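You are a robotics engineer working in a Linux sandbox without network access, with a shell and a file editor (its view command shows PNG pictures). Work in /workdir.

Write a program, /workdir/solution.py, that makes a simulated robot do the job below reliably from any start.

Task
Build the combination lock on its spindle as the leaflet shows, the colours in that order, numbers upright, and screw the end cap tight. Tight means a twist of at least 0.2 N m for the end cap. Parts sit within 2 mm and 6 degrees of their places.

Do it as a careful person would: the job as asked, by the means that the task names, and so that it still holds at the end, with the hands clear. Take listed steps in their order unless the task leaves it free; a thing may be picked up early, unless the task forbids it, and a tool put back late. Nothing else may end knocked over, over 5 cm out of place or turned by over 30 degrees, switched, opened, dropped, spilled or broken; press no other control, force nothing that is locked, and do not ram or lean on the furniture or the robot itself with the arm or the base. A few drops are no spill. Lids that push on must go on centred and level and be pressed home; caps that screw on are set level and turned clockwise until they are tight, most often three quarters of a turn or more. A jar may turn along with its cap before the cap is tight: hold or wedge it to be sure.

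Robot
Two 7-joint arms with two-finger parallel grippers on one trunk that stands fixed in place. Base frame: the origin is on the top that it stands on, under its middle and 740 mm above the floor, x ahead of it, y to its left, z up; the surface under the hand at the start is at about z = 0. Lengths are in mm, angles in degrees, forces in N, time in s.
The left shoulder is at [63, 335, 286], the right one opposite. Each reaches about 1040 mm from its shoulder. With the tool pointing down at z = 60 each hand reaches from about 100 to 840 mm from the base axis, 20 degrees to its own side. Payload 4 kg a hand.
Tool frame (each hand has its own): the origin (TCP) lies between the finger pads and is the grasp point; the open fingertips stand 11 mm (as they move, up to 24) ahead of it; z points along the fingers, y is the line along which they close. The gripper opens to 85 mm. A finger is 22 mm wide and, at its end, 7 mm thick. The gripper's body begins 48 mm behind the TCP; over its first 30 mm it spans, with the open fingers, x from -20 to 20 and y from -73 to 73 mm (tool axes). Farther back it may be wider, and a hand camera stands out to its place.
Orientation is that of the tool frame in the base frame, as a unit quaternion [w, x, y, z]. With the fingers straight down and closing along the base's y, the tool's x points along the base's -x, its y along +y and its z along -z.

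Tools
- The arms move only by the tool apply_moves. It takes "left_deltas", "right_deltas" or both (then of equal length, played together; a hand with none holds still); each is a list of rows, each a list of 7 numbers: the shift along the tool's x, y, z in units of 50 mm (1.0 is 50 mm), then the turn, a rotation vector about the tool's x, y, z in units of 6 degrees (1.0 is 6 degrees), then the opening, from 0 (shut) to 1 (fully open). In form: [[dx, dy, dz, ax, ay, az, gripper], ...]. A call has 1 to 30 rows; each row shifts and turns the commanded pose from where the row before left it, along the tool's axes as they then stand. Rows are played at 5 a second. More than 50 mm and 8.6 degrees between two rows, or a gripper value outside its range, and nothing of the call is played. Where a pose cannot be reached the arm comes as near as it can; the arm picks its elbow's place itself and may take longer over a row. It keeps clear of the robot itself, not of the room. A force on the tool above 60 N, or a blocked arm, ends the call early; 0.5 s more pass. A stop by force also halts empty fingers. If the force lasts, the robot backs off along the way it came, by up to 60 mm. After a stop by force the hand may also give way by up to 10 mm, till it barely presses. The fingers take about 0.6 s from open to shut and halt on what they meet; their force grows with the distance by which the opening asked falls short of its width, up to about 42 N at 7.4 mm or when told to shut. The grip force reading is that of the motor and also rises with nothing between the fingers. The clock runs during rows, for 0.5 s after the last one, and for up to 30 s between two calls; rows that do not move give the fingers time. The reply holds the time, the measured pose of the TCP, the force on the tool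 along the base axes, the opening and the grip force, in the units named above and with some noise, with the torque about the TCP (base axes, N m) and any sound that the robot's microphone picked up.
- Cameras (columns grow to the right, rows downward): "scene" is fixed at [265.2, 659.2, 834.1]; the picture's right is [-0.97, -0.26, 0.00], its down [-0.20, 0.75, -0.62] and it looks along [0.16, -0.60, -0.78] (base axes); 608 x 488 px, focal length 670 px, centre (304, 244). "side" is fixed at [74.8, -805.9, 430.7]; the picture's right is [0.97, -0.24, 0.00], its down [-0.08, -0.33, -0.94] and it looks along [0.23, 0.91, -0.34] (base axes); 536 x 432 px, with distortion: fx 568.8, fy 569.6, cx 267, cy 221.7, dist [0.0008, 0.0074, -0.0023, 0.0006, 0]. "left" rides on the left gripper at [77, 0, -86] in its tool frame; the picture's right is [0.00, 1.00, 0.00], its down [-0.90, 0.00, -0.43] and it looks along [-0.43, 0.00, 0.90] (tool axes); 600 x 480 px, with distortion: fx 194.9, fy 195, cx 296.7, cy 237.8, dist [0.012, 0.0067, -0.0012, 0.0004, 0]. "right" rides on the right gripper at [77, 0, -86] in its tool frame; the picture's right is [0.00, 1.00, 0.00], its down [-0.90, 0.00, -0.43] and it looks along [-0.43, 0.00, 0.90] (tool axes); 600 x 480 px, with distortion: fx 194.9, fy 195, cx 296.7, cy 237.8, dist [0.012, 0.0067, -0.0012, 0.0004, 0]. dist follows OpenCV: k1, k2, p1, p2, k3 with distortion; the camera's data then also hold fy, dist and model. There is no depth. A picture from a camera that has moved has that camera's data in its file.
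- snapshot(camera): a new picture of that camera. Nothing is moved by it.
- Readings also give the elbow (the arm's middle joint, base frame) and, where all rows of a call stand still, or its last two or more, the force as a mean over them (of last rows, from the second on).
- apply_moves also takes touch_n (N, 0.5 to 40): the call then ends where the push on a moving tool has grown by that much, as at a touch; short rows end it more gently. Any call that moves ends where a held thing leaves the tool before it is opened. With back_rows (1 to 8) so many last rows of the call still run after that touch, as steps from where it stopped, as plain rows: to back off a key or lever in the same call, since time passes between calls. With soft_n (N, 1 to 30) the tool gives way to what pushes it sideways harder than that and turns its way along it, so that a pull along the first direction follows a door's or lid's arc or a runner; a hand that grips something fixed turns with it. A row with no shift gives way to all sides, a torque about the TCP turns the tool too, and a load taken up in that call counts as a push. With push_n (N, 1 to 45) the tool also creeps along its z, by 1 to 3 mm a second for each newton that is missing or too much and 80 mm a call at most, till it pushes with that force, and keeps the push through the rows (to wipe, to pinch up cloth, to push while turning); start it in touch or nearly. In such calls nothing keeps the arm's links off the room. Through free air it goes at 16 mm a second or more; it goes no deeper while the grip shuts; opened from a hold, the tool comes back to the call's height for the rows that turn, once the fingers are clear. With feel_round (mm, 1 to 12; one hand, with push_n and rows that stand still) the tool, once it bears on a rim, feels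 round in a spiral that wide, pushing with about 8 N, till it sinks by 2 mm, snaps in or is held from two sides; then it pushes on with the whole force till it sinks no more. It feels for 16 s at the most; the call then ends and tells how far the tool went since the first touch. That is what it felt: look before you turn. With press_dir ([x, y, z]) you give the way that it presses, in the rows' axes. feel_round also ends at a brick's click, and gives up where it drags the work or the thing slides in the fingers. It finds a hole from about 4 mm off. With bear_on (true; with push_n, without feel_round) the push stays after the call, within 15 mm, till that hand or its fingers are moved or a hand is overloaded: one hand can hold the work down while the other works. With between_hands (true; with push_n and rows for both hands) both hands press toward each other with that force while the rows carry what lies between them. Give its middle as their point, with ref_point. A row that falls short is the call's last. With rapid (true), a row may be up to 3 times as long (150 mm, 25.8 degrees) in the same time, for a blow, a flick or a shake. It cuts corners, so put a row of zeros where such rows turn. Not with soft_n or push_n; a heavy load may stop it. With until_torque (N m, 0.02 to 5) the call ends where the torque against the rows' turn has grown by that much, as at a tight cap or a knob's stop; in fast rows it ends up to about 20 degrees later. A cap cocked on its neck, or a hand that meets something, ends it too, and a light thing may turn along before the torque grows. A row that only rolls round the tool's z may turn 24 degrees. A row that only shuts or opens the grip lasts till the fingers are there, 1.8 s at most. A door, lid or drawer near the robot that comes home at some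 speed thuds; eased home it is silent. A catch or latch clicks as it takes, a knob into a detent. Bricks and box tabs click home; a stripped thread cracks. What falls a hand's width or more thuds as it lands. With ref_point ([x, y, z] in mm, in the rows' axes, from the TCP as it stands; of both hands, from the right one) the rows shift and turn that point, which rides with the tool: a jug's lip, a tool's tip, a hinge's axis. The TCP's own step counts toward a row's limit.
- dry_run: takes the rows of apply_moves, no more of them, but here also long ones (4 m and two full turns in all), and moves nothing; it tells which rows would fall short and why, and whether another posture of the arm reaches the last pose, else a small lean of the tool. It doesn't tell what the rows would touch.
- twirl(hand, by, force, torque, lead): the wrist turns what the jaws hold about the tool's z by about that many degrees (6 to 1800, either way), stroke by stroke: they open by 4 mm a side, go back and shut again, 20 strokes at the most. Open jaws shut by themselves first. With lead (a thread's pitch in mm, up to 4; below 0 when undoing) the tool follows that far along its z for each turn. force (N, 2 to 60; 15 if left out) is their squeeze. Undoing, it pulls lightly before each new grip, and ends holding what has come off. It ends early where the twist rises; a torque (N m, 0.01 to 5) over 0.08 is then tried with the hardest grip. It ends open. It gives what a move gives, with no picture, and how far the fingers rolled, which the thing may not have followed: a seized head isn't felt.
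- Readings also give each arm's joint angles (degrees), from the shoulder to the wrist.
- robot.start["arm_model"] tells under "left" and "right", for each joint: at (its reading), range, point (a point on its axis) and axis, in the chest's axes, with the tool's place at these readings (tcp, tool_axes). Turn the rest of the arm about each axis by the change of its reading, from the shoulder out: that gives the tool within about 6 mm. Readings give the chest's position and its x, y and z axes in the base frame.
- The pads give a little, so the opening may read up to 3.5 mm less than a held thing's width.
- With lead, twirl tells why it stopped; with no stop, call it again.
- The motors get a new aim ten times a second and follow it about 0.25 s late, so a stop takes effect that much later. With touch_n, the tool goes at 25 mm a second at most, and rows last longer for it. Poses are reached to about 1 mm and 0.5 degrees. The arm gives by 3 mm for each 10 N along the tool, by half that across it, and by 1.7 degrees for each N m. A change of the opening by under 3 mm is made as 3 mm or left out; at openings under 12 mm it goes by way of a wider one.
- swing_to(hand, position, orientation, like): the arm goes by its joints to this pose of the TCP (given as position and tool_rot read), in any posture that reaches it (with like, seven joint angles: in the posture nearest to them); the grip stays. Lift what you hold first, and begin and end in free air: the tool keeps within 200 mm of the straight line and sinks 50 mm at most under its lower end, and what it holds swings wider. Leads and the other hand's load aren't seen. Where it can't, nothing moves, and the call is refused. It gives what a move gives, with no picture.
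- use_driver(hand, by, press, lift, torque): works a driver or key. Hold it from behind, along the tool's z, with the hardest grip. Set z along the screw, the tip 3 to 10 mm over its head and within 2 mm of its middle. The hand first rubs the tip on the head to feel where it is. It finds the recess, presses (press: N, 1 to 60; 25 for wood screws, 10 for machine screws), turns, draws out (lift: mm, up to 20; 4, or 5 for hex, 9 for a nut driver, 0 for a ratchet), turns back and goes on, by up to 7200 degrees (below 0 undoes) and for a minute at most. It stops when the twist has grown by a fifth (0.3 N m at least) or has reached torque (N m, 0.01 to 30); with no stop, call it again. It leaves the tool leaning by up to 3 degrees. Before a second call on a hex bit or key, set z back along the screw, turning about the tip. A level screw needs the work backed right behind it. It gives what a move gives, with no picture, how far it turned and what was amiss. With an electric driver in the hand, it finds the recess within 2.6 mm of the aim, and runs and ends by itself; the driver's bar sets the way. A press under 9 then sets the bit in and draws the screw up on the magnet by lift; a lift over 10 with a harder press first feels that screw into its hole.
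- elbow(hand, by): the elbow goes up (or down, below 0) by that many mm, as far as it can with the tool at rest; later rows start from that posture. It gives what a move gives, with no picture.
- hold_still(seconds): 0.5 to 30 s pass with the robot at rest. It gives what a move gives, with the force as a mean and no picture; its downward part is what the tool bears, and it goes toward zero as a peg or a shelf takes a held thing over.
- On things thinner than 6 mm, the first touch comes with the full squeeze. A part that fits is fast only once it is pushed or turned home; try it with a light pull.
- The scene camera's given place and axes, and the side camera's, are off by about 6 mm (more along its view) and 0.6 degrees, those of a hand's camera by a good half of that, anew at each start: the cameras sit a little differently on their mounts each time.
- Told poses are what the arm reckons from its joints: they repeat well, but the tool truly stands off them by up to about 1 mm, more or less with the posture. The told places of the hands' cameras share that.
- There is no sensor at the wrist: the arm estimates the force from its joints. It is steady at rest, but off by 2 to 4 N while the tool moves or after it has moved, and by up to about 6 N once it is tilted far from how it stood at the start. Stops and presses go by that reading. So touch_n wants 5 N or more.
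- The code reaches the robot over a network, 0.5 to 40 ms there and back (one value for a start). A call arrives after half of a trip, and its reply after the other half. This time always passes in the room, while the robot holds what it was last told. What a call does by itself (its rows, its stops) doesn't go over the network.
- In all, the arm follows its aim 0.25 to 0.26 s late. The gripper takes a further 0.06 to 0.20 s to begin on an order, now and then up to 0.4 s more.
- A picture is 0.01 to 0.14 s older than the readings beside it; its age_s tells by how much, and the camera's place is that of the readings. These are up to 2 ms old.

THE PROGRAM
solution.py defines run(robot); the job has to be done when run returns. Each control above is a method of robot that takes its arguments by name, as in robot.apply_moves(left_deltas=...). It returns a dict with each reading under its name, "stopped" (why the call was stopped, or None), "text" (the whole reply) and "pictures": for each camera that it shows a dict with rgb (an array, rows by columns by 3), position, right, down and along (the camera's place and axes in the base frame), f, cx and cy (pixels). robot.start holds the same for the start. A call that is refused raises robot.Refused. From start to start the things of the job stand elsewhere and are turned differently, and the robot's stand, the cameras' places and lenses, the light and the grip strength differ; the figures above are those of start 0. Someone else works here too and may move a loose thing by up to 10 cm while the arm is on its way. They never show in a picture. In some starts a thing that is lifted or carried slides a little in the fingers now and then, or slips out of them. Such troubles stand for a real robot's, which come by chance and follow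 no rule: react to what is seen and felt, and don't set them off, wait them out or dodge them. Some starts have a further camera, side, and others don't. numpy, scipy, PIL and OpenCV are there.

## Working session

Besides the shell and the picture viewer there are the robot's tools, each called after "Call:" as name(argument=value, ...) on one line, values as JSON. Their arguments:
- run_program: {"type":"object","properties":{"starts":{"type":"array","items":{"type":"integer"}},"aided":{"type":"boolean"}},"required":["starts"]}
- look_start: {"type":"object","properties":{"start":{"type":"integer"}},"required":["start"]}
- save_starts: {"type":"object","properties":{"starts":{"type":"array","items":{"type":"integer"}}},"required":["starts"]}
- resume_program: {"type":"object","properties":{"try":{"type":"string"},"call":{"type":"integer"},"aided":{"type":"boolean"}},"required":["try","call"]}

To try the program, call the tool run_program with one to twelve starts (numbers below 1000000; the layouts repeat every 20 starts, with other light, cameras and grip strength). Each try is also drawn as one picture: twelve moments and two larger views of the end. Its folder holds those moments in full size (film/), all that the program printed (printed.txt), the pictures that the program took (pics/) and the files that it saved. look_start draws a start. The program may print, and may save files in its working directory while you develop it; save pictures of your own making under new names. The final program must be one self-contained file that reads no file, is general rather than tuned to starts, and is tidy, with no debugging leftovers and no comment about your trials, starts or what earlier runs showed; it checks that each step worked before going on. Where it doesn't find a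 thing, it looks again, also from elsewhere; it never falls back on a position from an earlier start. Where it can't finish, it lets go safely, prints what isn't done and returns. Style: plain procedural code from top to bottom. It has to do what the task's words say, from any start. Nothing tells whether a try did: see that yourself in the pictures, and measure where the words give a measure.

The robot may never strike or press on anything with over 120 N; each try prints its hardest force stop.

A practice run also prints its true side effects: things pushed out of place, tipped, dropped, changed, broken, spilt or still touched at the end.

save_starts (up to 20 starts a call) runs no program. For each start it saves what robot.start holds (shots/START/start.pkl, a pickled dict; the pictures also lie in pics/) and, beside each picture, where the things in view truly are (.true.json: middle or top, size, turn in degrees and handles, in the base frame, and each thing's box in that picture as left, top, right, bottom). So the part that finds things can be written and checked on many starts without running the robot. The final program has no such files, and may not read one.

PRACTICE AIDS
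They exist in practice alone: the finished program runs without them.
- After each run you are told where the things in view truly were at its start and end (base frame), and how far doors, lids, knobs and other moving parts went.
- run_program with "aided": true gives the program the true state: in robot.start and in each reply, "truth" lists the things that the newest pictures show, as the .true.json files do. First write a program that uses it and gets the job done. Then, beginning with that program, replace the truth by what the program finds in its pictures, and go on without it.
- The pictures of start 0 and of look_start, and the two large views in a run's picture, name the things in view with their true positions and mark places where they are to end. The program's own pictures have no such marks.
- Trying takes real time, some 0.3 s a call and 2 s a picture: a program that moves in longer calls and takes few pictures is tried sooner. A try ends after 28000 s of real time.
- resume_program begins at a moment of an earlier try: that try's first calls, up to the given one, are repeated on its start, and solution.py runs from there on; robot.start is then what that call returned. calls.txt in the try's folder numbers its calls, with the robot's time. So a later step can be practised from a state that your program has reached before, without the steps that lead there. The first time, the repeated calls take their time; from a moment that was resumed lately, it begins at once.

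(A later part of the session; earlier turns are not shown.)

```bash
cd /workdir; ls; wc -l src/*; ls runs | tail -20; cat lg.sh
```

```text
__pycache__
an1.py
an10.py
an11.py
an12.py
an13.py
an14.py
an15.py
an16.py
an17.py
an18.py
an19.py
an2.py
an20.py
an3.py
an4.py
an5.py
an6.py
an7.py
an8.py
an9.py
avg.pkl
build.py
crops.py
data.py
dev.py
lg.sh
lib.py
m1.py
m2.py
mont.py
mounts.pkl
mounts_ref.pkl
part_motion.py
pics
runs
shots
show.py
solution.py
src
start0
t_collect.py
t_main.py
tab.py
v
vw.py
  100 src/p1_head.py
  262 src/p2_motion.py
  179 src/p3_vision.py
  291 src/p4_find.py
  111 src/p5_look.py
  217 src/p6_work.py
  148 src/p7_build.py
 1308 total
007_start19
009_start2
009_start8
010_start1
010_start11
010_start17
010_start18
010_start5
010_start7
010_start8
010_start9
011_start19
012_start1
012_start2
012_start8
012_start9
013_start21
013_start22
013_start28
013_start31
#!/bin/bash
# short view of a run's log: only the unusual lines
for d in "$@"; do echo "##### $d"; grep -E '!!|dry|TRUTH|survey|lay_flat|= False|= None|Traceback|Error|rolled' $d/log.txt | grep -v 'screw_cap = None' | sed -E 's/the force on the tool changed by as much as was asked[^|]*/touch /; s/stopped in row [0-9]+ \((left|right) hand\): //; s/apply_moves //' | cut -c1-${W:-170}; done
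```

```bash
cd /workdir; cat src/p1_head.py src/p2_motion.py
```

```text
"""Builds the combination lock on its spindle in the leaflet's order and screws the end cap tight."""

import itertools

import cv2
import numpy as np
from scipy.spatial.transform import Rotation

UP = np.array([0.0, 0.0, 1.0])
HANDS = ("left", "right")
SIDE = {"left": 1.0, "right": -1.0}
FULL_OPENING = 85.0
CAMERA_IN_TOOL = np.array([77.0, 0.0, -86.0])
# Edges of an open finger pad that its camera sees, with y counted from the pad's face.
PAD_EDGES = np.array([[[7, 0, 11.4], [-7, 0, 11.4]], [[-10.6, 0, 6], [-10.6, 0, -22]],
                      [[11, 1.6, 7], [11, 1.6, -23]], [[11, 6.75, -2], [11, 6.75, -23]],
                      [[11, 2.2, -25.8], [11, 6.2, -25.8]], [[11, 0, 8.4], [11, 6, 8.4]]])

# Outer radius, bore radius and height of the kit's parts, in mm.
SHAPES = {"hub": (11.0, 7.0, 12.0), "ring": (18.5, 11.75, 12.0), "spacer": (16.5, 7.2, 3.0),
          "collar": (18.5, 7.2, 11.0), "cap": (16.5, 0.0, 19.0)}
# The parts' corners are rounded: outer radius, bore radius, foot and top of the tubes that their outlines match.
OUTLINES = {"hub": (10.6, 7.25, -5.9, 5.9), "ring": (18.9, 11.75, -5.0, 5.0), "spacer": (16.7, 7.4, -1.2, 1.2),
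            "collar": (18.5, 7.2, -4.8, 4.8), "cap": (16.5, 0.0, -9.5, 5.0)}
# Hues of the number rings and the board's tint, in the terms of shades().
HUES = {"red": 31.0, "orange": 58.0, "yellow": 83.0, "green": 165.0, "blue": 240.0}
WOOD_TINT = np.array([0.0, 0.13, 0.27])
BOARD_TOP = 9.0
SPACER_STAND = 8.0
SEAT_Z, SHOULDER_Z, TIP_Z = 43.0, 126.0, 138.5
SHAFT_RADIUS, TIP_RADIUS = 6.5, 5.15
# Corners of the lock's body with its shackle and nest, from the spindle along the board's axes.
LOCK_BODY = np.array([[-33.0, -66.0], [33.0, 45.0]])
LEAFLET_GAP, LEAFLET_LEAN = 42.0, 35.0
WORK_LEAN = 33.0
TIGHT_TORQUE = 0.32
PARK_Z = 350.0


class Unfinished(Exception):
    """The job cannot be carried on."""


# ---------------------------------------------------------------- geometry

def unit(v):
    return v / (np.linalg.norm(v, axis=-1, keepdims=True) + 1e-12)


def rotation(vector_deg):
    return Rotation.from_rotvec(vector_deg, degrees=True).as_matrix()


def turn_between(axes_a, axes_b):
    """Rotation vector in degrees, in the axes of a, that takes a to b."""
    return Rotation.from_matrix(axes_a.T @ axes_b).as_rotvec(degrees=True)


def angle_between(a, b):
    return np.degrees(np.arccos(np.clip(unit(a) @ unit(b), -1, 1)))


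def apart(a, b):
    """Level distance between points."""
    return np.linalg.norm(np.asarray(a)[..., :2] - np.asarray(b)[..., :2], axis=-1)


def level_way(heading):
    return np.array([np.cos(np.radians(heading)), np.sin(np.radians(heading)), 0.0])


def tool_axes(heading, lean):
    """Tool axes with the camera towards `heading` and the fingers leaning that way."""
    out = level_way(heading)
    s, c = np.sin(np.radians(lean)), np.cos(np.radians(lean))
    return np.column_stack([c * out + s * UP, np.cross(out, UP), s * out - c * UP])


def upright_frame(axis):
    """The least turn that takes the vertical to this axis."""
    return rotation(unit(np.cross(UP, axis) + [1e-9, 0, 0]) * angle_between(UP, axis))


def heading_of(axes):
    return np.degrees(np.arctan2(axes[0, 1], -axes[1, 1]))


def wrap(degrees):
    return (degrees + 180.0) % 360.0 - 180.0


def kind_of(name):
    return "ring" if name in HUES else name


def fingertip(opening):
    """How far the fingertips stand ahead of the TCP at this opening."""
    return np.interp(opening, [0, 22, 37, 50, 68, 85], [24.0, 24.2, 23.0, 21.0, 16.8, 11.0])


# ---------------------------------------------------------------- room for the hand

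def hand_boxes(opening):
    """Boxes round the fingertips, the fingers, the gripper, its camera and the wrist: x, y and z spans in the tool frame."""
    gap, tip, half = opening / 2, fingertip(opening), max(opening / 2 + 32, 45)
    return np.array([[(-11, 11), (gap, gap + 8), (tip - 18, tip)], [(-11, 11), (-gap - 8, -gap), (tip - 18, tip)],
                     [(-14, 14), (gap, gap + 22), (tip - 45, tip - 18)], [(-14, 14), (-gap - 22, -gap), (tip - 45, tip - 18)],
                     [(-20, 20), (-half, half), (-80, -40)], [(-56, 97), (-25, 25), (-124, -86)],
                     [(-48, 78), (-50, 50), (-170, -110)], [(-48, 48), (-48, 48), (-330, -170)]])


def hand_points(opening):
    """Points that fill the hand's boxes, closest together at the fingertips."""
    points = []
    for box, spacing in zip(hand_boxes(opening), (6, 6, 14, 14, 21, 26, 34, 34)):
        points += itertools.product(*(np.linspace(low, high, int(np.ceil((high - low) / spacing)) + 1) for low, high in box))
    return np.array(points)


def on_board(job, points):
    """Signed distance from the board's edge, positive inside."""
    board = job["board"]
    local = (np.asarray(points)[..., :2] - board["middle"]) @ board["axes"]
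    return np.min(board["half"] - np.abs(local), axis=-1)


def ground(job, points, margin=0.0):
    return np.where(on_board(job, points) > -margin, BOARD_TOP, 0.0)


def top_of(part):
    outer, _, height = SHAPES[part["kind"]]
    upright = abs(part["axis"][2])
    return part["centre"][2] + upright * height / 2 + np.sqrt(max(0.0, 1 - upright ** 2)) * outer


def terrain(job, points, without=None):
    """Height that the hand has to stay above at each point, with a margin round the things.

    The leaflet leans behind the board, and other things may stand beyond the board's ends. For taking
    a part, `without` leaves that part out, and the spindle too, which room_to_spindle() judges more finely."""
    if "board" not in job:
        return np.zeros(points.shape[:-1])
    board = job["board"]
    local = (points[..., :2] - board["middle"]) @ board["axes"]
    behind, beyond = local[..., 0] - board["half"][0], np.abs(local[..., 1]) - board["half"][1]
    height = np.maximum(np.minimum(1.7 * (behind - 28), 290), np.minimum(2.5 * (beyond - 48), 90))
    if without is not None:
        height = np.where(apart(points, without["centre"]) < 45, 0.0, height)
    height = np.maximum(height, ground(job, points, 2.0))
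    for part in job["parts"]:
        if part is not without:
            near = apart(points, part["centre"]) < SHAPES[part["kind"]][0] + 4
            height = np.maximum(height, near * top_of(part))
    for column in (np.zeros(2), *(arm["shoulder"] for arm in job["arm"].values())):
        height = np.where(apart(points, column) < 72, 420.0, height)
    if "tip" in job:
        local = (points - job["tip"])[..., :2] @ board["axes"]
        height = np.maximum(height, SEAT_Z * np.all((local > LOCK_BODY[0]) & (local < LOCK_BODY[1]), axis=-1))
        if without is None:
            height = np.maximum(height, (apart(points, job["tip"]) < 34) * (TIP_Z + 9))
    return height


def clearance(job, position, axes, points, without=None):
    points = position + points @ axes.T
    return np.min(points[:, 2] - terrain(job, points, without))


def room_to_spindle(job, position, axes, opening):
    """Distance from the hand to the spindle and the parts on it."""
    levels = np.arange(SEAT_Z, TIP_Z + 4, 5.0)
    points = ((np.append(job["tip"][:2], 0.0) + levels[:, None] * UP - position) @ axes)[:, None]
    boxes = hand_boxes(opening)
    distances = np.linalg.norm(np.maximum(np.maximum(boxes[..., 0] - points, points - boxes[..., 1]), 0), axis=-1)
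    return np.min(distances.min(axis=1) - np.where(levels < job["stack top"], SHAPES["ring"][0], SHAFT_RADIUS))


# ---------------------------------------------------------------- arms

def other(hand):
    return HANDS[hand == "left"]


def measured(job, hand):
    w, x, y, z = job["reading"][hand + "_tool_rot"]
    return np.array(job["reading"][hand + "_position"], float), Rotation.from_quat([x, y, z, w]).as_matrix()


def describe_arm(start, hand):
    model = start["arm_model"][hand]
    points = np.array(model["point"], float) + start["chest position"]
    tcp = np.array(model["tcp"], float) + start["chest position"]
    return {"shoulder": np.append(points[0, :2], points[1, 2]),
            "upper": np.linalg.norm(points[3] - points[1]),
            "fore": np.linalg.norm(points[5] - points[3]),
            "hand": np.linalg.norm(tcp - points[5])}


def posture(arm, position, axes):
    """Bearing, shoulder stoop, elbow bend, forearm twist, wrist flex and roll, with the elbow up."""
    reach = position - arm["hand"] * axes[:, 2] - arm["shoulder"]
    cosine = (reach @ reach - arm["upper"] ** 2 - arm["fore"] ** 2) / (2 * arm["upper"] * arm["fore"])
    bend = np.arccos(np.clip(cosine, -1, 1))
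    dip = np.degrees(np.arctan2(arm["upper"] * np.sin(bend), arm["fore"] + arm["upper"] * np.cos(bend)))
    side = unit(np.cross(UP, reach))
    forearm = rotation(side * dip) @ unit(reach)
    return (np.degrees(np.arctan2(reach[1], reach[0])), angle_between(reach, UP) + dip - np.degrees(bend),
            np.degrees(bend), angle_between(side, np.cross(forearm, axes[:, 2])),
            angle_between(forearm, axes[:, 2]), np.degrees(np.arctan2(forearm @ axes[:, 1], forearm @ axes[:, 0])))


def leeway(job, hand, position, axes):
    """Degrees left before a joint nears its end, the arm a singular posture or the hand a column."""
    _, stoop, bend, twist, flex, roll = posture(job["arm"][hand], position, axes)
    wrist = position - job["arm"][hand]["hand"] * axes[:, 2]
    column = apart(wrist, job["arm"][other(hand)]["shoulder"]) - 190
    return min(stoop, 143 - bend, bend - 20, 110 - twist, flex - 12, 113 - flex, 163 - abs(roll), column / 3)


def rows_through(pose, waypoints, grip, step, turn):
    position, axes = pose
    rows = []
    for goal, goal_axes in waypoints:
        spin = turn_between(axes, goal_axes)
        count = int(max(1, np.ceil(np.linalg.norm(goal - position) / step), np.ceil(np.linalg.norm(spin) / turn)))
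        for i in range(count):
            way = (axes @ rotation(spin * i / count)).T @ (goal - position) / count
            rows.append([*map(float, way / 50), *map(float, spin / count / 6), grip])
        position, axes = goal, goal_axes
    return rows


def follow(job, hand, waypoints, step=35.0, **options):
    """Move through the waypoints. Returns whether the hand got to the last one."""
    rows = rows_through(measured(job, hand), waypoints, job["grip"][hand], step, 8.0)
    for first in range(0, len(rows), 30):
        job["reading"] = job["robot"].apply_moves(**{hand + "_deltas": rows[first:first + 30]}, **options)
        if job["reading"]["stopped"]:
            return False
    position, axes = measured(job, hand)
    return (np.linalg.norm(position - waypoints[-1][0]) < 5
            and np.linalg.norm(turn_between(axes, waypoints[-1][1])) < 2.5)


def shift(job, hand, offset, **options):
    position, axes = measured(job, hand)
    return follow(job, hand, [(position + offset, axes)], **options)


def settle(job, hand, position, axes, within=0.3):
    """Take out what is left between the pose that is read and the one that is wanted."""
    for _ in range(3):
        here, here_axes = measured(job, hand)
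        if np.linalg.norm(here - position) < within and np.linalg.norm(turn_between(here_axes, axes)) < within:
            break
        follow(job, hand, [(position, axes)], step=10.0)


def set_opening(job, hand, opening):
    job["grip"][hand] = float(np.clip(opening / FULL_OPENING, 0, 1))
    job["reading"] = job["robot"].apply_moves(**{hand + "_deltas": [[0, 0, 0, 0, 0, 0, job["grip"][hand]]]})
    return job["reading"][hand + "_opening"]


def arc(job, hand, start, end, ease):
    """Poses from start to end that roll the wrist the way round that stays within its range.

    With `ease` the middle of the way is taken more upright and farther from the shoulder."""
    shoulder = job["arm"][hand]["shoulder"]
    middles = [np.degrees(np.arctan2(*(position - shoulder)[1::-1])) for position, _ in (start, end)]
    middles[0] -= SIDE[hand] * job["reading"][hand + "_joint angles"][6] / 2
    headings = [middle + wrap(heading_of(axes) - middle) for middle, (_, axes) in zip(middles, (start, end))]
    leans = [turn_between(tool_axes(heading, 0), axes) for heading, (_, axes) in zip(headings, (start, end))]
    count = int(np.ceil(max(np.linalg.norm(end[0] - start[0]) / 33, abs(headings[1] - headings[0]) / 7,
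                            np.linalg.norm(leans[1] - leans[0]) / 7, 1)))
    poses = []
    for t in np.arange(1, count + 1) / count:
        bulge = ease * np.sin(np.pi * t)
        lean = ((1 - t) * leans[0] + t * leans[1]) * (1 - bulge)
        position = (1 - t) * start[0] + t * end[0]
        position = position + bulge * unit((position - shoulder) * [1, 1, 0]) * max(0.0, 300 - apart(position, shoulder))
        poses.append((position, tool_axes((1 - t) * headings[0] + t * headings[1], 0) @ rotation(lean)))
    return poses


def route_to(job, hand, position, axes, ease):
    """Rise as far as needed, cross over on the level and come down on the pose."""
    here, here_axes = measured(job, hand)
    level = max(here[2], position[2])
    start, end = (np.append(here[:2], level), here_axes), (np.append(position[:2], level), axes)
    crossing = [start] + arc(job, hand, start, end, ease)
    points = hand_points(job["reading"][hand + "_opening"])
    rise = max(0.0, *(22.0 - clearance(job, *pose, points) for pose in crossing))
    return [(point + UP * rise, point_axes) for point, point_axes in crossing] + [(position, axes)]


def raise_elbow(job, hand):
    """Bring the elbow back up if it has drifted aside, unless the upper arm stands nearly upright."""
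    if abs(job["reading"][hand + "_joint angles"][2]) > 20 and posture(job["arm"][hand], *measured(job, hand))[1] > 6:
        job["reading"] = job["robot"].elbow(hand=hand, by=300)


def falls_short(job, hand, waypoints):
    rows = rows_through(measured(job, hand), waypoints, job["grip"][hand], 900.0, 90.0)
    return any("fall short" in key for key in job["robot"].dry_run(**{hand + "_deltas": rows}))


def travel(job, hand, position, axes):
    """Take the hand to a pose over whatever stands in the way. Returns whether it got there."""
    routes = [route_to(job, hand, position, axes, ease) for ease in (0.0, 0.5, 1.0)]
    route = min(routes, key=lambda poses: sum(max(0.0, 12 - leeway(job, hand, *pose)) ** 2 for pose in poses)
                + poses[0][0][2])
    for first in range(0, len(route), 9):
        leg = route[first:first + 9]
        if falls_short(job, hand, leg) or not follow(job, hand, leg):
            return False
        raise_elbow(job, hand)
    return True


def swing(job, hand, position, axes):
    """Rise high and go by the joints to above a pose, in the posture with the elbow up."""
    shift(job, hand, UP * max(0.0, PARK_Z - measured(job, hand)[0][2]))
    if measured(job, hand)[0][2] < PARK_Z - 60:
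        return False
    position = np.append(position[:2], max(position[2], PARK_Z))
    bearing, stoop, bend, _, flex, roll = posture(job["arm"][hand], position, axes)
    like = [-SIDE[hand] * bearing, stoop, 0.0, bend, 0.0, flex, -SIDE[hand] * roll]
    x, y, z, w = Rotation.from_matrix(axes).as_quat()
    try:
        job["reading"] = job["robot"].swing_to(hand=hand, position=position.tolist(), like=[*map(float, like)],
                                               orientation=[*map(float, (w, x, y, z))])
    except job["robot"].Refused:
        return False
    return not job["reading"]["stopped"]


def go(job, hand, position, axes):
    """Travel to a pose; where the arm's posture bars the way, change it first. A stop ends the attempt."""
    job["reading"] = dict(job["reading"], stopped=None)
    return travel(job, hand, position, axes) or (
        not job["reading"]["stopped"] and swing(job, hand, position, tool_axes(heading_of(axes), 0))
        and travel(job, hand, position, axes))


def park(job, hand):
    """Put the hand out of the other one's way, high up on its own side, with the elbow up."""
    position, axes = np.array([430.0, 560.0 * SIDE[hand], PARK_Z]), tool_axes(0, 0)
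    if apart(measured(job, hand)[0], position) > 10:
        if abs(job["reading"][hand + "_joint angles"][2]) < 45 or not swing(job, hand, position, axes):
            go(job, hand, position, axes)


def begin(robot):
    job = {"robot": robot, "reading": robot.start, "parts": [], "refuted": [], "failed": [], "sweeps": 0, "grey": {},
           "mount": {hand: np.zeros(6) for hand in HANDS}, "mount score": {}, "stack top": SEAT_Z}
    job["arm"] = {hand: describe_arm(robot.start, hand) for hand in HANDS}
    job["grip"] = {hand: float(min(1.0, robot.start[hand + "_opening"] / FULL_OPENING)) for hand in HANDS}
    return job
```

```bash
cd /workdir; cat src/p3_vision.py src/p4_find.py
```

```text
# ---------------------------------------------------------------- pictures

def project(view, points):
    """Pixels of points in the base frame, and their depth along the view."""
    x, y, depth = np.moveaxis((points - view["position"]) @ view["frame"], -1, 0)
    x, y = x / np.maximum(depth, 1.0), y / np.maximum(depth, 1.0)
    k1, k2, p1, p2, k3 = view["dist"]
    r2 = np.minimum(x * x + y * y, 9.0)
    bulge = 1 + r2 * (k1 + r2 * (k2 + r2 * k3))
    column = view["f"] * (x * bulge + 2 * p1 * x * y + p2 * (r2 + 2 * x * x)) + view["cx"]
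    row = view["fy"] * (y * bulge + 2 * p2 * x * y + p1 * (r2 + 2 * y * y)) + view["cy"]
    return column, row, depth


def sample(view, layer, points):
    """What one of the view's layers shows at these points."""
    column, row, _ = project(view, points)
    flat = [np.float32(a).reshape(len(a), -1) for a in (column, row)]
    values = cv2.remap(view[layer], *flat, cv2.INTER_LINEAR, borderMode=cv2.BORDER_REPLICATE)
    return values.reshape(column.shape + view[layer].shape[2:])


def in_sight(view, points):
    """Which points lie in the picture and are not hidden by the camera's own gripper."""
    column, row, depth = project(view, points)
    rows, columns = view["rgb"].shape[:2]
    inside = (depth > 20) & (column > 2) & (column < columns - 3) & (row > 2) & (row < rows - 3)
    position, axes = view["tool"]
    eye = (view["position"] - position) @ axes
    way = (points - view["position"]) @ axes
    gap, tip = view["opening"] / 2, fingertip(view["opening"])
    for face in (11.0, 0.0, -11.0):
        share = (face - eye[0]) / np.minimum(way[..., 0], -1e-3)
        across, along = np.abs(eye[1] + share * way[..., 1]), eye[2] + share * way[..., 2]
        finger = (along < tip + 2) & (across > gap - 1.5) & (across < gap + 11 + 1.1 * (tip - along))
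        inside &= (share > 1) | ~(finger | (along < -38))
    return inside


def make_view(picture, tool, opening, mount):
    """A picture with its camera's place corrected by the measured mount, and its colour layers."""
    frame = np.column_stack([unit(np.array(picture[key], float)) for key in ("right", "down", "along")])
    view = {key: picture[key] for key in ("rgb", "f", "cx", "cy")}
    view.update(fy=picture.get("fy", picture["f"]), dist=picture.get("dist", np.zeros(5)), opening=opening)
    axes = tool[1]
    told = np.array(picture["position"], float)
    view["tool"] = (told - axes @ CAMERA_IN_TOOL, axes)
    view["bias"] = view["tool"][0] - tool[0]
    view["position"] = told + axes @ mount[:3]
    view["frame"] = rotation(axes @ mount[3:]) @ frame
    view["shades"] = shades(np.float32(picture["rgb"]))
    view["tones"] = np.float32(picture["rgb"] @ np.array([[0.33, 1.0, 0.5], [0.34, -1.0, 0.5], [0.33, 0.0, -1.0]]))
    return view


def shades(rgb):
    """Lightness, redness and yellowness on a log scale, so that gains only shift them."""
    red, green, blue = np.moveaxis(np.log(rgb + 12.0), -1, 0)
    return np.float32(np.stack([(red + green + blue) / 3, red - green, (red + green) / 2 - blue], axis=-1))


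# ---------------------------------------------------------------- fitting outlines to edges

def nearest_edges(view, points, normals, reach, stress):
    """Offset in pixels along each normal to the best edge within reach, and that edge's contrast."""
    pixel = np.linalg.norm(points - view["position"], axis=-1) / view["f"]
    offsets = np.arange(-reach - 1.5, reach + 1.6, 0.5)
    profile = sample(view, "tones", points[..., None, :] + (pixel[..., None] * normals)[..., None, :] * offsets[:, None])
    light = profile[..., 0].mean(axis=-1, keepdims=True) + 15.0
    contrast = np.linalg.norm((profile[..., 3:, :] - profile[..., :-3, :]) * np.float32(stress), axis=-1) / light
    offsets = (offsets[3:] + offsets[:-3]) / 2
    before, middle, after = contrast[..., :-2], contrast[..., 1:-1], contrast[..., 2:]
    merit = np.sqrt(middle) * np.exp(-0.7 * (offsets[1:-1] / reach) ** 2) * (middle >= np.maximum(before, after))
    best = np.argmax(merit, axis=-1)[..., None]
    before, middle, after, merit = (np.take_along_axis(a, best, -1)[..., 0] for a in (before, middle, after, merit))
    fraction = np.clip(0.5 * (after - before) / (2 * middle - before - after + 1e-6), -0.5, 0.5)
    return offsets[1:-1][best[..., 0]] + 0.5 * fraction, middle * (merit > 0), pixel


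def align(outline, centres, frames, views, reaches, spread, stress=(1.0, 1.0, 1.0), masked=True):
    """Move each of several poses of a model until its outline lies on edges in all the views.

    `outline(centres, frames, eye)` gives points, tangents and which of them show. `spread` is how
    far each pose may stray, in mm and degrees along the base axes. Returns the poses and, for each,
    the share of its outline that edges bear out."""
    centres, frames = np.array(centres, float), np.array(frames, float)
    stiffness = np.diag(1.0 / (np.array(spread) * ([1.0] * 3 + [np.pi / 180] * 3)) ** 2)
    strayed = np.zeros((len(centres), 6))
    for reach in reaches:
        system = np.tile(stiffness, (len(centres), 1, 1))
        pull = -strayed @ stiffness
        support, count = np.zeros(len(centres)), np.zeros(len(centres))
        for view in views:
            points, tangents, shown = outline(centres, frames, view["position"])
            if masked:
                shown = shown & in_sight(view, points)
            normals = unit(np.cross(tangents, points - view["position"]))
            gap, contrast, pixel = nearest_edges(view, points, normals, reach, stress)
            sure = shown * contrast ** 2 / (contrast ** 2 + 0.07 ** 2)
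            weight = sure / (1 + (gap / (0.35 * reach)) ** 2) ** 2
            slope = np.concatenate([normals, np.cross(points - centres[:, None], normals)], -1) / pixel[..., None]
            system += np.einsum("kn,kni,knj->kij", weight, slope, slope)
            pull += np.einsum("kn,kni->ki", weight * gap, slope)
            support += np.sum(sure * np.exp(-(gap / 0.8) ** 2), axis=1)
            count += np.sum(shown, axis=1)
        step = np.linalg.solve(system, pull[..., None])[..., 0]
        strayed += step
        centres += step[:, :3]
        frames = Rotation.from_rotvec(step[:, 3:]).as_matrix() @ frames
    return centres, frames, support / (count + 10.0)


def line_outline(segments, spacing):
    """Outline of a rigid model that is made of straight edges."""
    points, tangents = [], []
    for start, end in np.array(segments, float):
        count = int(np.ceil(np.linalg.norm(end - start) / spacing))
        points += [start + (end - start) * (i + 0.5) / count for i in range(count)]
        tangents += [unit(end - start)] * count

    def outline(centres, frames, eye):
        turned = np.transpose(frames, (0, 2, 1))
        return centres[:, None] + points @ turned, tangents @ turned, np.ones((len(centres), len(points)), bool)

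    return outline


def tube_outline(outer, bore, low, high, count=28):
    """Outline of a tube that reaches from `low` to `high` along the z axis of its frame."""
    angles = (np.arange(count) + 0.5) * 2 * np.pi / count
    cos, sin = np.cos(angles)[:, None], np.sin(angles)[:, None]
    length = high - low
    levels = np.linspace(-0.5, 0.5, int(length / 2.5) + 2)[1:-1, None] * length

    def outline(centres, frames, eye):
        axis = frames[:, None, :, 2]
        middle = centres[:, None] + axis * (low + high) / 2
        rise = np.sum((eye - middle) * axis, axis=-1, keepdims=True)
        axis, rise = axis * np.where(rise < 0, -1, 1), np.abs(rise)
        toward = eye - middle - rise * axis
        reach = np.linalg.norm(toward, axis=-1, keepdims=True)
        toward = unit(toward)
        aside = np.cross(axis, toward)
        radial, round_way = cos * toward + sin * aside, cos * aside - sin * toward
        pixel = np.hypot(rise, reach) / 195
        slant = length / (rise + length / 2)
        everywhere = np.ones(radial.shape[:2] + (1,), bool)
        curves = [(middle + axis * length / 2 + outer * radial, round_way, everywhere),
                  (middle - axis * length / 2 + outer * radial, round_way, (reach * cos - outer) * slant > 1.5 * pixel)]
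        if bore:
            through = np.linalg.norm(bore * radial + (reach * toward - bore * radial) * slant, axis=-1, keepdims=True)
            curves += [(middle + axis * length / 2 + bore * radial, round_way, everywhere & (rise > 0.25 * reach)),
                       (middle - axis * length / 2 + bore * radial, round_way, through < bore - 1.5 * pixel)]
        graze = np.minimum(outer / (reach + 1e-6), 1.0)
        for side in (-1, 1):
            points = middle + outer * (graze * toward + side * np.sqrt(1 - graze ** 2) * aside) + levels * axis
            curves.append((points, axis + 0 * points, (reach * slant > 3 * pixel) & (graze < 0.9) & (levels == levels)))
        points, tangents, shown = (np.concatenate(parts, axis=1) for parts in zip(*curves))
        return points, tangents, shown[..., 0]

    return outline


def measure_mount(views):
    """How far a hand's camera sits off its told place, from where it sees the open finger pads.

    Returns the shift and the turn in the tool's axes, and how well the pads were matched."""
    edges = PAD_EDGES + [0, views[0]["opening"] / 2, 0]
    outline = line_outline(np.vstack([edges, edges * [1, -1, 1]]) - CAMERA_IN_TOOL, 1.0)
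    frame = np.mean([view["tool"][1].T @ view["frame"] for view in views], axis=0)
    blend = dict(views[0], position=CAMERA_IN_TOOL, frame=frame, tones=np.mean([view["tones"] for view in views], axis=0))
    starts = CAMERA_IN_TOOL + np.array(list(itertools.product(np.arange(-8, 9, 2), repeat=3)))
    centres, frames, scores = align(outline, starts, [np.eye(3)] * len(starts), [blend], (3, 2, 1.5, 1.5, 1.5),
                                    (8, 8, 8, 0.15, 0.15, 0.3), masked=False)
    best = np.argmax(scores)
    turn = -Rotation.from_matrix(frames[best]).as_rotvec(degrees=True)
    return np.append(CAMERA_IN_TOOL - centres[best], turn), scores[best]


# ---------------------------------------------------------------- finding things

def stress_for(kind):
    """Weights of lightness, redness and yellowness in edges; brass glints too much to trust its lightness."""
    return (0.5, 1.0, 1.3) if kind == "hub" else (1.0, 1.0, 1.0)


def gaps_below(job, kind, centres, frames):
    """Height of a part's lowest point over the table or the board, for each of several poses."""
    outer, _, height = SHAPES[kind]
    rim = np.array([level_way(angle) * (outer - 0.5) + UP * level * height
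                    for angle in range(0, 360, 10) for level in (-0.5, 0.0, 0.5)])
    points = centres[:, None] + rim @ np.transpose(frames, (0, 2, 1))
    return np.min(points[..., 2] - ground(job, points, -2.0), axis=1)


def tilt_of(axis):
    return np.degrees(np.arccos(np.minimum(np.abs(axis[..., 2]), 1.0)))


def fit_part(job, views, kind, near, thorough=True):
    """The resting pose near a place in which a part of this kind best explains the edges in the views."""
    outline, stress = tube_outline(*OUTLINES[kind]), stress_for(kind)
    offsets = [np.zeros(3)] + [5.0 * level_way(heading) for heading in range(0, 360, 60 if thorough else 120)]
    tilts = ((25, 60), (50, 45), (90, 45)) if thorough else ((35, 90), (90, 90))
    ways = [np.cos(np.radians(tilt)) * UP + np.sin(np.radians(tilt)) * level_way(heading)
            for tilt, step in tilts for heading in range(0, 360, step)]
    fits = []
    for axes, spread in (([UP], (5, 5, 0.6, 0.3, 0.3, 0.3)), (ways, (5, 5, 2.5, 20, 20, 20))):
        frames = np.array([upright_frame(axis) for axis in axes for _ in offsets])
        centres = np.array([near + offset for _ in axes for offset in offsets])
        centres[:, 2] -= gaps_below(job, kind, centres, frames)
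        if kind == "spacer" and len(axes) == 1:
            centres, frames = np.vstack([centres, centres + UP * SPACER_STAND]), np.vstack([frames, frames])
        centres, frames, scores = align(outline, centres, frames, views, (4, 3, 2), spread, stress)
        best = np.argsort(-scores)[:10]
        centres, frames, scores = align(outline, centres[best], frames[best], views, (2, 1.5, 1.5, 1.5), spread, stress)
        if len(axes) > 1:
            tilt = tilt_of(frames[:, :, 2])
            least = np.degrees(np.arcsin(BOARD_TOP / 2 / SHAPES[kind][0])) - 2
            unpropped = ((np.abs(on_board(job, centres) + 4) > SHAPES[kind][0]) | (tilt < least)) & (tilt < 78)
            floating = np.maximum(np.abs(gaps_below(job, kind, centres, frames)) - 2.0, 0)
            scores = scores - 0.02 - 0.15 * unpropped - 0.03 * floating - 0.2 * (tilt < 9)
        fits += zip(scores, centres, frames[:, :, 2])
    score, centre, axis = max(fits, key=lambda fit: fit[0])
    return {"kind": kind, "centre": centre, "axis": axis if tilt_of(axis) > 9 else UP, "score": score}


def silhouette(rays, eye, axis, kind):
    """How far each ray from the eye is blocked by a part that lies at the origin, from 0 to 1."""
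    outer, bore, low, high = OUTLINES[kind]
    slope = rays @ axis
    slope = np.where(np.abs(slope) < 1e-4, 1e-4, slope)
    ends = np.sort([(level - eye @ axis) / slope for level in (low, high)], axis=0)
    start, way = eye - (eye @ axis) * axis, rays - slope[..., None] * axis
    square, cross = np.sum(way * way, axis=-1) + 1e-9, way @ start
    first, last, nearest = (np.sqrt(np.abs(square * t * t + 2 * cross * t + start @ start))
                            for t in (*ends, np.clip(-cross / square, *ends)))
    return np.float32(np.clip(0.5 + np.minimum(outer - nearest, np.maximum(first, last) - bore), 0, 1))


def brass_at(view, points):
    """From 1 where a view shows brass, or its glint, to -1 where it shows what lies round it."""
    shade, seen = sample(view, "shades", points) - view["grey"], in_sight(view, points)
    golden = shade[..., 2] - shade[..., 1]
    brass = np.clip((golden - 0.25 - 0.45 * np.median(golden)) / 0.1, -1, 1)
    glint = np.clip((shade[..., 0] - np.percentile(shade[..., 0], 75) - 0.13) / 0.06, -1, 0.7)
    return np.float32(np.maximum(brass, glint) * seen)


def fit_hub(job, views, near):
    """The resting pose near a place whose silhouette best covers the brass in the views.

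    Brass glints too much for its edges to tell how a hub lies."""
    cell, side, play = 0.7, 24, 20
    near = np.append(near[:2], ground(job, near) + 7)
    across = np.arange(-side - play, side + play + 1) * cell
    patches = []
    for view in views:
        sight = upright_frame(unit(view["position"] - near))
        points = across[None, :, None] * sight[:, 0] + across[:, None, None] * sight[:, 1]
        rays = (points + near - view["position"])[play:-play, play:-play]
        patches.append((view["position"] - near, sight, rays, brass_at(view, near + points)))
    fits = [{"kind": "hub", "centre": near, "axis": UP, "score": 0.0, "merit": -np.inf}]
    if np.mean([np.sum(brass[play:-play, play:-play] > 0) for *_, brass in patches]) < 120:
        return fits[0]
    places = plan_grid(near - 9, near + 9.5, 0.0, 1.0).reshape(-1, 3)
    for tilt, step, span in ((0, 360, 360), (18, 45, 360), (32, 20, 360), (45, 15, 360), (58, 20, 360), (90, 10, 180)):
        for heading in range(0, span, step):
            axis = np.cos(np.radians(tilt)) * UP + np.sin(np.radians(tilt)) * level_way(heading)
            centres = places - UP * gaps_below(job, "hub", places, upright_frame(axis)[None])[:, None]
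            merit, dice = 0.0, 0.0
            for eye, sight, rays, brass in patches:
                mask = silhouette(rays, eye, axis, "hub")
                cover = cv2.dilate(cv2.matchTemplate(brass, mask, cv2.TM_CCORR), np.ones((2, 2)))
                shifts = np.clip(np.round((centres - near) @ sight[:, :2] / cell + 0.5).astype(int) + play, 0, 2 * play)
                covered = cover[shifts[:, 1], shifts[:, 0]]
                whole = np.sum(np.maximum(brass, 0) * (np.hypot(across, across[:, None]) < 22))
                merit, dice = merit + covered / 700, dice + (covered + mask.sum()) / (whole + mask.sum())
            propped = (np.abs(on_board(job, centres) + 4) < 11) | (tilt in (0, 90))
            merit = merit / len(views) - 0.03 * (tilt > 0) - 0.08 * ~propped
            best = np.argmax(merit)
            fits.append({"kind": "hub", "centre": centres[best], "axis": axis, "merit": merit[best],
                         "score": 2 * (dice[best] / len(views) - 0.55)})
    return max(fits, key=lambda fit: fit["merit"])


def plan_grid(low, high, z, cell=2.0):
    x, y = np.meshgrid(np.arange(low[0], high[0], cell), np.arange(low[1], high[1], cell), indexing="ij")
    return np.stack([x, y, np.full_like(x, z)], axis=-1)


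def steepness(view, points):
    """How well a view shows these points from above: 0 where hidden or seen at a graze."""
    way = unit(view["position"] - points)
    return in_sight(view, points) * np.clip(way[..., 2] - 0.5, 0, 1)


def find_board(views):
    """The wooden board as a rectangle: its middle, axes and half sizes."""
    grid = plan_grid((0, -600), (680, 600), BOARD_TOP)
    votes, weights = 0.0, 1e-6
    for view in views:
        warmth = view["shades"][..., 1:] @ np.float32([0.5, 0.87])
        view["wooden"] = np.float32(np.abs(cv2.blur(warmth, (3, 3)) - np.percentile(warmth, 40) - 0.34) < 0.17)
        weight = steepness(view, grid)
        votes, weights = votes + weight * sample(view, "wooden", grid), weights + weight
    wood = cv2.morphologyEx(np.uint8(votes / weights > 0.5), cv2.MORPH_OPEN, np.ones((3, 3)))
    contours = cv2.findContours(wood, cv2.RETR_EXTERNAL, cv2.CHAIN_APPROX_NONE)[0]
    if not contours or max(map(cv2.contourArea, contours)) < 20000:
        return None
    columns, rows = max(contours, key=cv2.contourArea)[:, 0].T
    edge = grid[rows, columns, :2]
    fits = []
    for angle in np.arange(-30, 30, 0.25):
        axes = rotation(UP * angle)[:2, :2]
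        local, sides, count = edge @ axes, [], 0
        for values, sign in itertools.product(local.T, (-1, 1)):
            outermost = np.sort(sign * values[sign * values > np.max(sign * values) - 45])
            crowd = np.searchsorted(outermost, outermost + 3.0) - np.arange(len(outermost))
            first = np.argmax(crowd)
            sides.append(sign * (outermost[first:first + crowd[first]].mean() + 1.0))
            count += crowd[first]
        fits.append((count - abs(angle), np.reshape(sides, (2, 2)), axes))
    _, sides, axes = max(fits, key=lambda fit: fit[0])
    return {"middle": axes @ sides.mean(axis=1), "axes": axes, "half": np.diff(sides)[:, 0] / 2}


def grey_shade(job, view):
    """The shade of a grey as light as the board in this view, or None if little of the board shows."""
    board = job["board"]
    points = plan_grid(-board["half"] + 8, board["half"] - 8, BOARD_TOP, 8.0).reshape(-1, 3)
    points[:, :2] = board["middle"] + points[:, :2] @ board["axes"].T
    points = points[steepness(view, points) > 0]
    return np.median(sample(view, "shades", points), axis=0) - WOOD_TINT if len(points) > 40 else None


def oddness(views, grid):
    """How much each cell of the grid differs from the table or board round it."""
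    total, weights = 0.0, 1e-6
    for view in views:
        shade = sample(view, "shades", grid) - view["grey"]
        coded = np.uint8(np.clip(shade * [60, 100, 100] + 128, 0, 255))
        difference = (np.float32(coded) - cv2.medianBlur(coded, 33)) / [60 * 0.5, 100 * 0.25, 100 * 0.25]
        weight = steepness(view, grid)
        total, weights = total + weight * np.minimum(np.linalg.norm(difference, axis=-1), 1.0), weights + weight
    return np.float32(total / weights)


def blobs(odd, grid, radius, most):
    """Places where a patch of this radius stands out from what lies round it, the clearest first."""
    distance = 2.0 * np.hypot(*np.mgrid[-16:17, -16:17])
    disc, halo = distance < radius + 1, (distance > radius + 3) & (distance < radius + 10)
    values = cv2.GaussianBlur(cv2.filter2D(odd, -1, disc / disc.sum() - 0.6 * halo / halo.sum()), (0, 0), 1.0)
    found = (values == cv2.dilate(values, np.uint8(distance < radius + 2))) & (values > 0.08)
    return grid[found][np.argsort(-values[found])][:most]


def tint(shade):
    """Hue in degrees and saturation of a shade that is counted from grey."""
    return np.degrees(np.arctan2(shade[..., 2], shade[..., 1])), np.hypot(shade[..., 1], shade[..., 2])


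def name_by_colour(views, part):
    """What a fitted part is called, or None if its colour does not suit its kind."""
    outer, bore, _, top = OUTLINES[part["kind"]]
    radial = np.array([level_way(angle) for angle in range(0, 360, 15)]) @ upright_frame(part["axis"]).T
    seen = []
    for view in views:
        way = unit(view["position"] - part["centre"])
        wall = outer * radial[radial @ way > 0.6]
        face = radial * (outer + bore) / 2 + part["axis"] * top * np.sign(way @ part["axis"])
        points = part["centre"] + (np.vstack([face, wall, wall]) if abs(way @ part["axis"]) > 0.5 else wall)
        seen += list((sample(view, "shades", points) - view["grey"])[in_sight(view, points)])
    if len(seen) < 8:
        return None
    shade = np.median(seen, axis=0)
    hue, saturation = tint(shade)
    if part["kind"] == "ring":
        name = min(HUES, key=lambda colour: abs(wrap(hue - HUES[colour])))
        return name if saturation > 0.3 + 0.15 * (name == "orange") and abs(wrap(hue - HUES[name])) < 18 else None
    suits = {"hub": 60 < hue < 100 and saturation > 0.17, "cap": saturation < 0.15 and shade[0] < -0.4}
    return part["kind"] if suits.get(part["kind"], saturation < 0.18 and shade[0] > -0.7) else None


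def identify(job, views, near, kinds, thorough):
    """The fits of these kinds of part near a place whose colour suits them."""
    views = [view for view in views if steepness(view, near) > 0]
    fits = [fit_hub(job, views, near) if kind == "hub" else fit_part(job, views, kind, near, thorough)
            for kind in kinds if views]
    fits = [dict(fit, name=name_by_colour(views, fit)) for fit in fits]
    return [fit for fit in fits if fit["name"]]


def is_free(parts, place, distance):
    return all(apart(place, part["centre"]) > distance for part in parts)


def find_parts(job, views, wanted):
    """The best matches in the views for the names that are wanted, no two in the same place."""
    middle, half = job["board"]["middle"], job["board"]["half"]
    grid = plan_grid(middle - half - [130, 130], middle + half + [70, 130], BOARD_TOP + 6)
    odd = oddness(views, grid) * (terrain(dict(job, parts=[]), grid) < 60)
    job["odd"] = (grid, odd)
    small, large = blobs(odd, grid, 12.0, 40), blobs(odd, grid, 19.0, 40)
    parts, wanted = [], list(wanted)
    for thorough, least in ((False, 0.48), (True, 0.3)):
        kinds = {kind_of(name) for name in wanted}
        fits = [fit for places, group in ((small, kinds if thorough else kinds & {"hub"}), (large, kinds - {"hub"}))
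                for near in places if is_free(parts, near, 16) for fit in identify(job, views, near, group, thorough)]
        for fit in sorted(fits, key=lambda fit: -fit["score"]):
            refuted = [part for part in job["refuted"] if part["name"] == fit["name"]]
            if (fit["name"] in wanted and fit["score"] > least and is_free(parts, fit["centre"], 20)
                    and is_free(refuted, fit["centre"], 12)):
                wanted.remove(fit["name"])
                parts.append(fit)
    return parts


def joined(*outlines):
    def outline(centres, frames, eye):
        return [np.concatenate(parts, axis=1) for parts in zip(*(each(centres, frames, eye) for each in outlines))]

    return outline


def find_spindle(job, views):
    """The spindle's tip, over the middle of the largest dark thing on the board."""
    middle, half = job["board"]["middle"], job["board"]["half"]
    grid = plan_grid(middle - half, middle + half, SEAT_Z - 10)
    dark, weights = 0.0, 1e-6
    for view in views:
        weight = steepness(view, grid)
        dark, weights = dark + weight * ((sample(view, "shades", grid) - view["grey"])[..., 0] < -0.4), weights + weight
    dark = cv2.GaussianBlur(dark / weights, (0, 0), 9) * (on_board(job, grid) > 30)
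    body = grid[np.unravel_index(np.argmax(dark), dark.shape)]
    starts = plan_grid(body - 12, body + 13, TIP_Z, 4.0).reshape(-1, 3)
    outline = joined(tube_outline(TIP_RADIUS, 0, SHOULDER_Z - TIP_Z, 0),
                     tube_outline(SHAFT_RADIUS, 0, SEAT_Z - TIP_Z, SHOULDER_Z - TIP_Z))
    centres, _, scores = align(outline, starts, [np.eye(3)] * len(starts), views, (4, 3, 2, 1.5),
                               (5, 5, 1, 0.1, 0.1, 0.1))
    return centres[np.argmax(scores)] if dark.max() > 0.5 else None


def leaflet_grid(job):
    """Points on the leaflet's page, row by row from its foot, 2 mm apart."""
    board = job["board"]
    across, up = np.meshgrid(np.arange(-330.0, 330.0, 2.0), np.arange(-30.0, 220.0, 2.0))
    local = np.stack([board["half"][0] + LEAFLET_GAP + up * np.sin(np.radians(LEAFLET_LEAN)), across], axis=-1)
    return np.dstack([board["middle"] + local @ board["axes"].T, up * np.cos(np.radians(LEAFLET_LEAN))])


def read_colours(job, view):
    """The colour bands of the finished lock on the leaflet, from the bottom up, and how clear they are."""
    grid = leaflet_grid(job)
    shade, seen = sample(view, "shades", grid), in_sight(view, grid)
    if np.sum(seen) < 1000:
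        return 0.0, None
    paper = np.median(shade[seen & (shade[..., 0] >= np.percentile(shade[seen, 0], 70))], axis=0)
    hue, saturation = tint(shade - paper)
    misses = np.abs(wrap(hue[..., None] - list(HUES.values())))
    bands = (misses == misses.min(axis=-1, keepdims=True)) & (seen & (saturation > 0.25))[..., None]
    bands = np.dstack([cv2.blur(np.float32(band), (7, 3)) for band in np.moveaxis(bands, -1, 0)])
    readings = []
    for pitch, order in itertools.product(np.arange(5.0, 7.6, 0.5), itertools.permutations(range(len(HUES)))):
        firsts = [int(round(pitch * k)) for k in range(len(HUES))]
        stack = np.min([bands[first:first + len(bands) - firsts[-1], :, i] for first, i in zip(firsts, order)], axis=0)
        readings.append((stack.max(), [list(HUES)[i] for i in order]))
    return max(readings)
```

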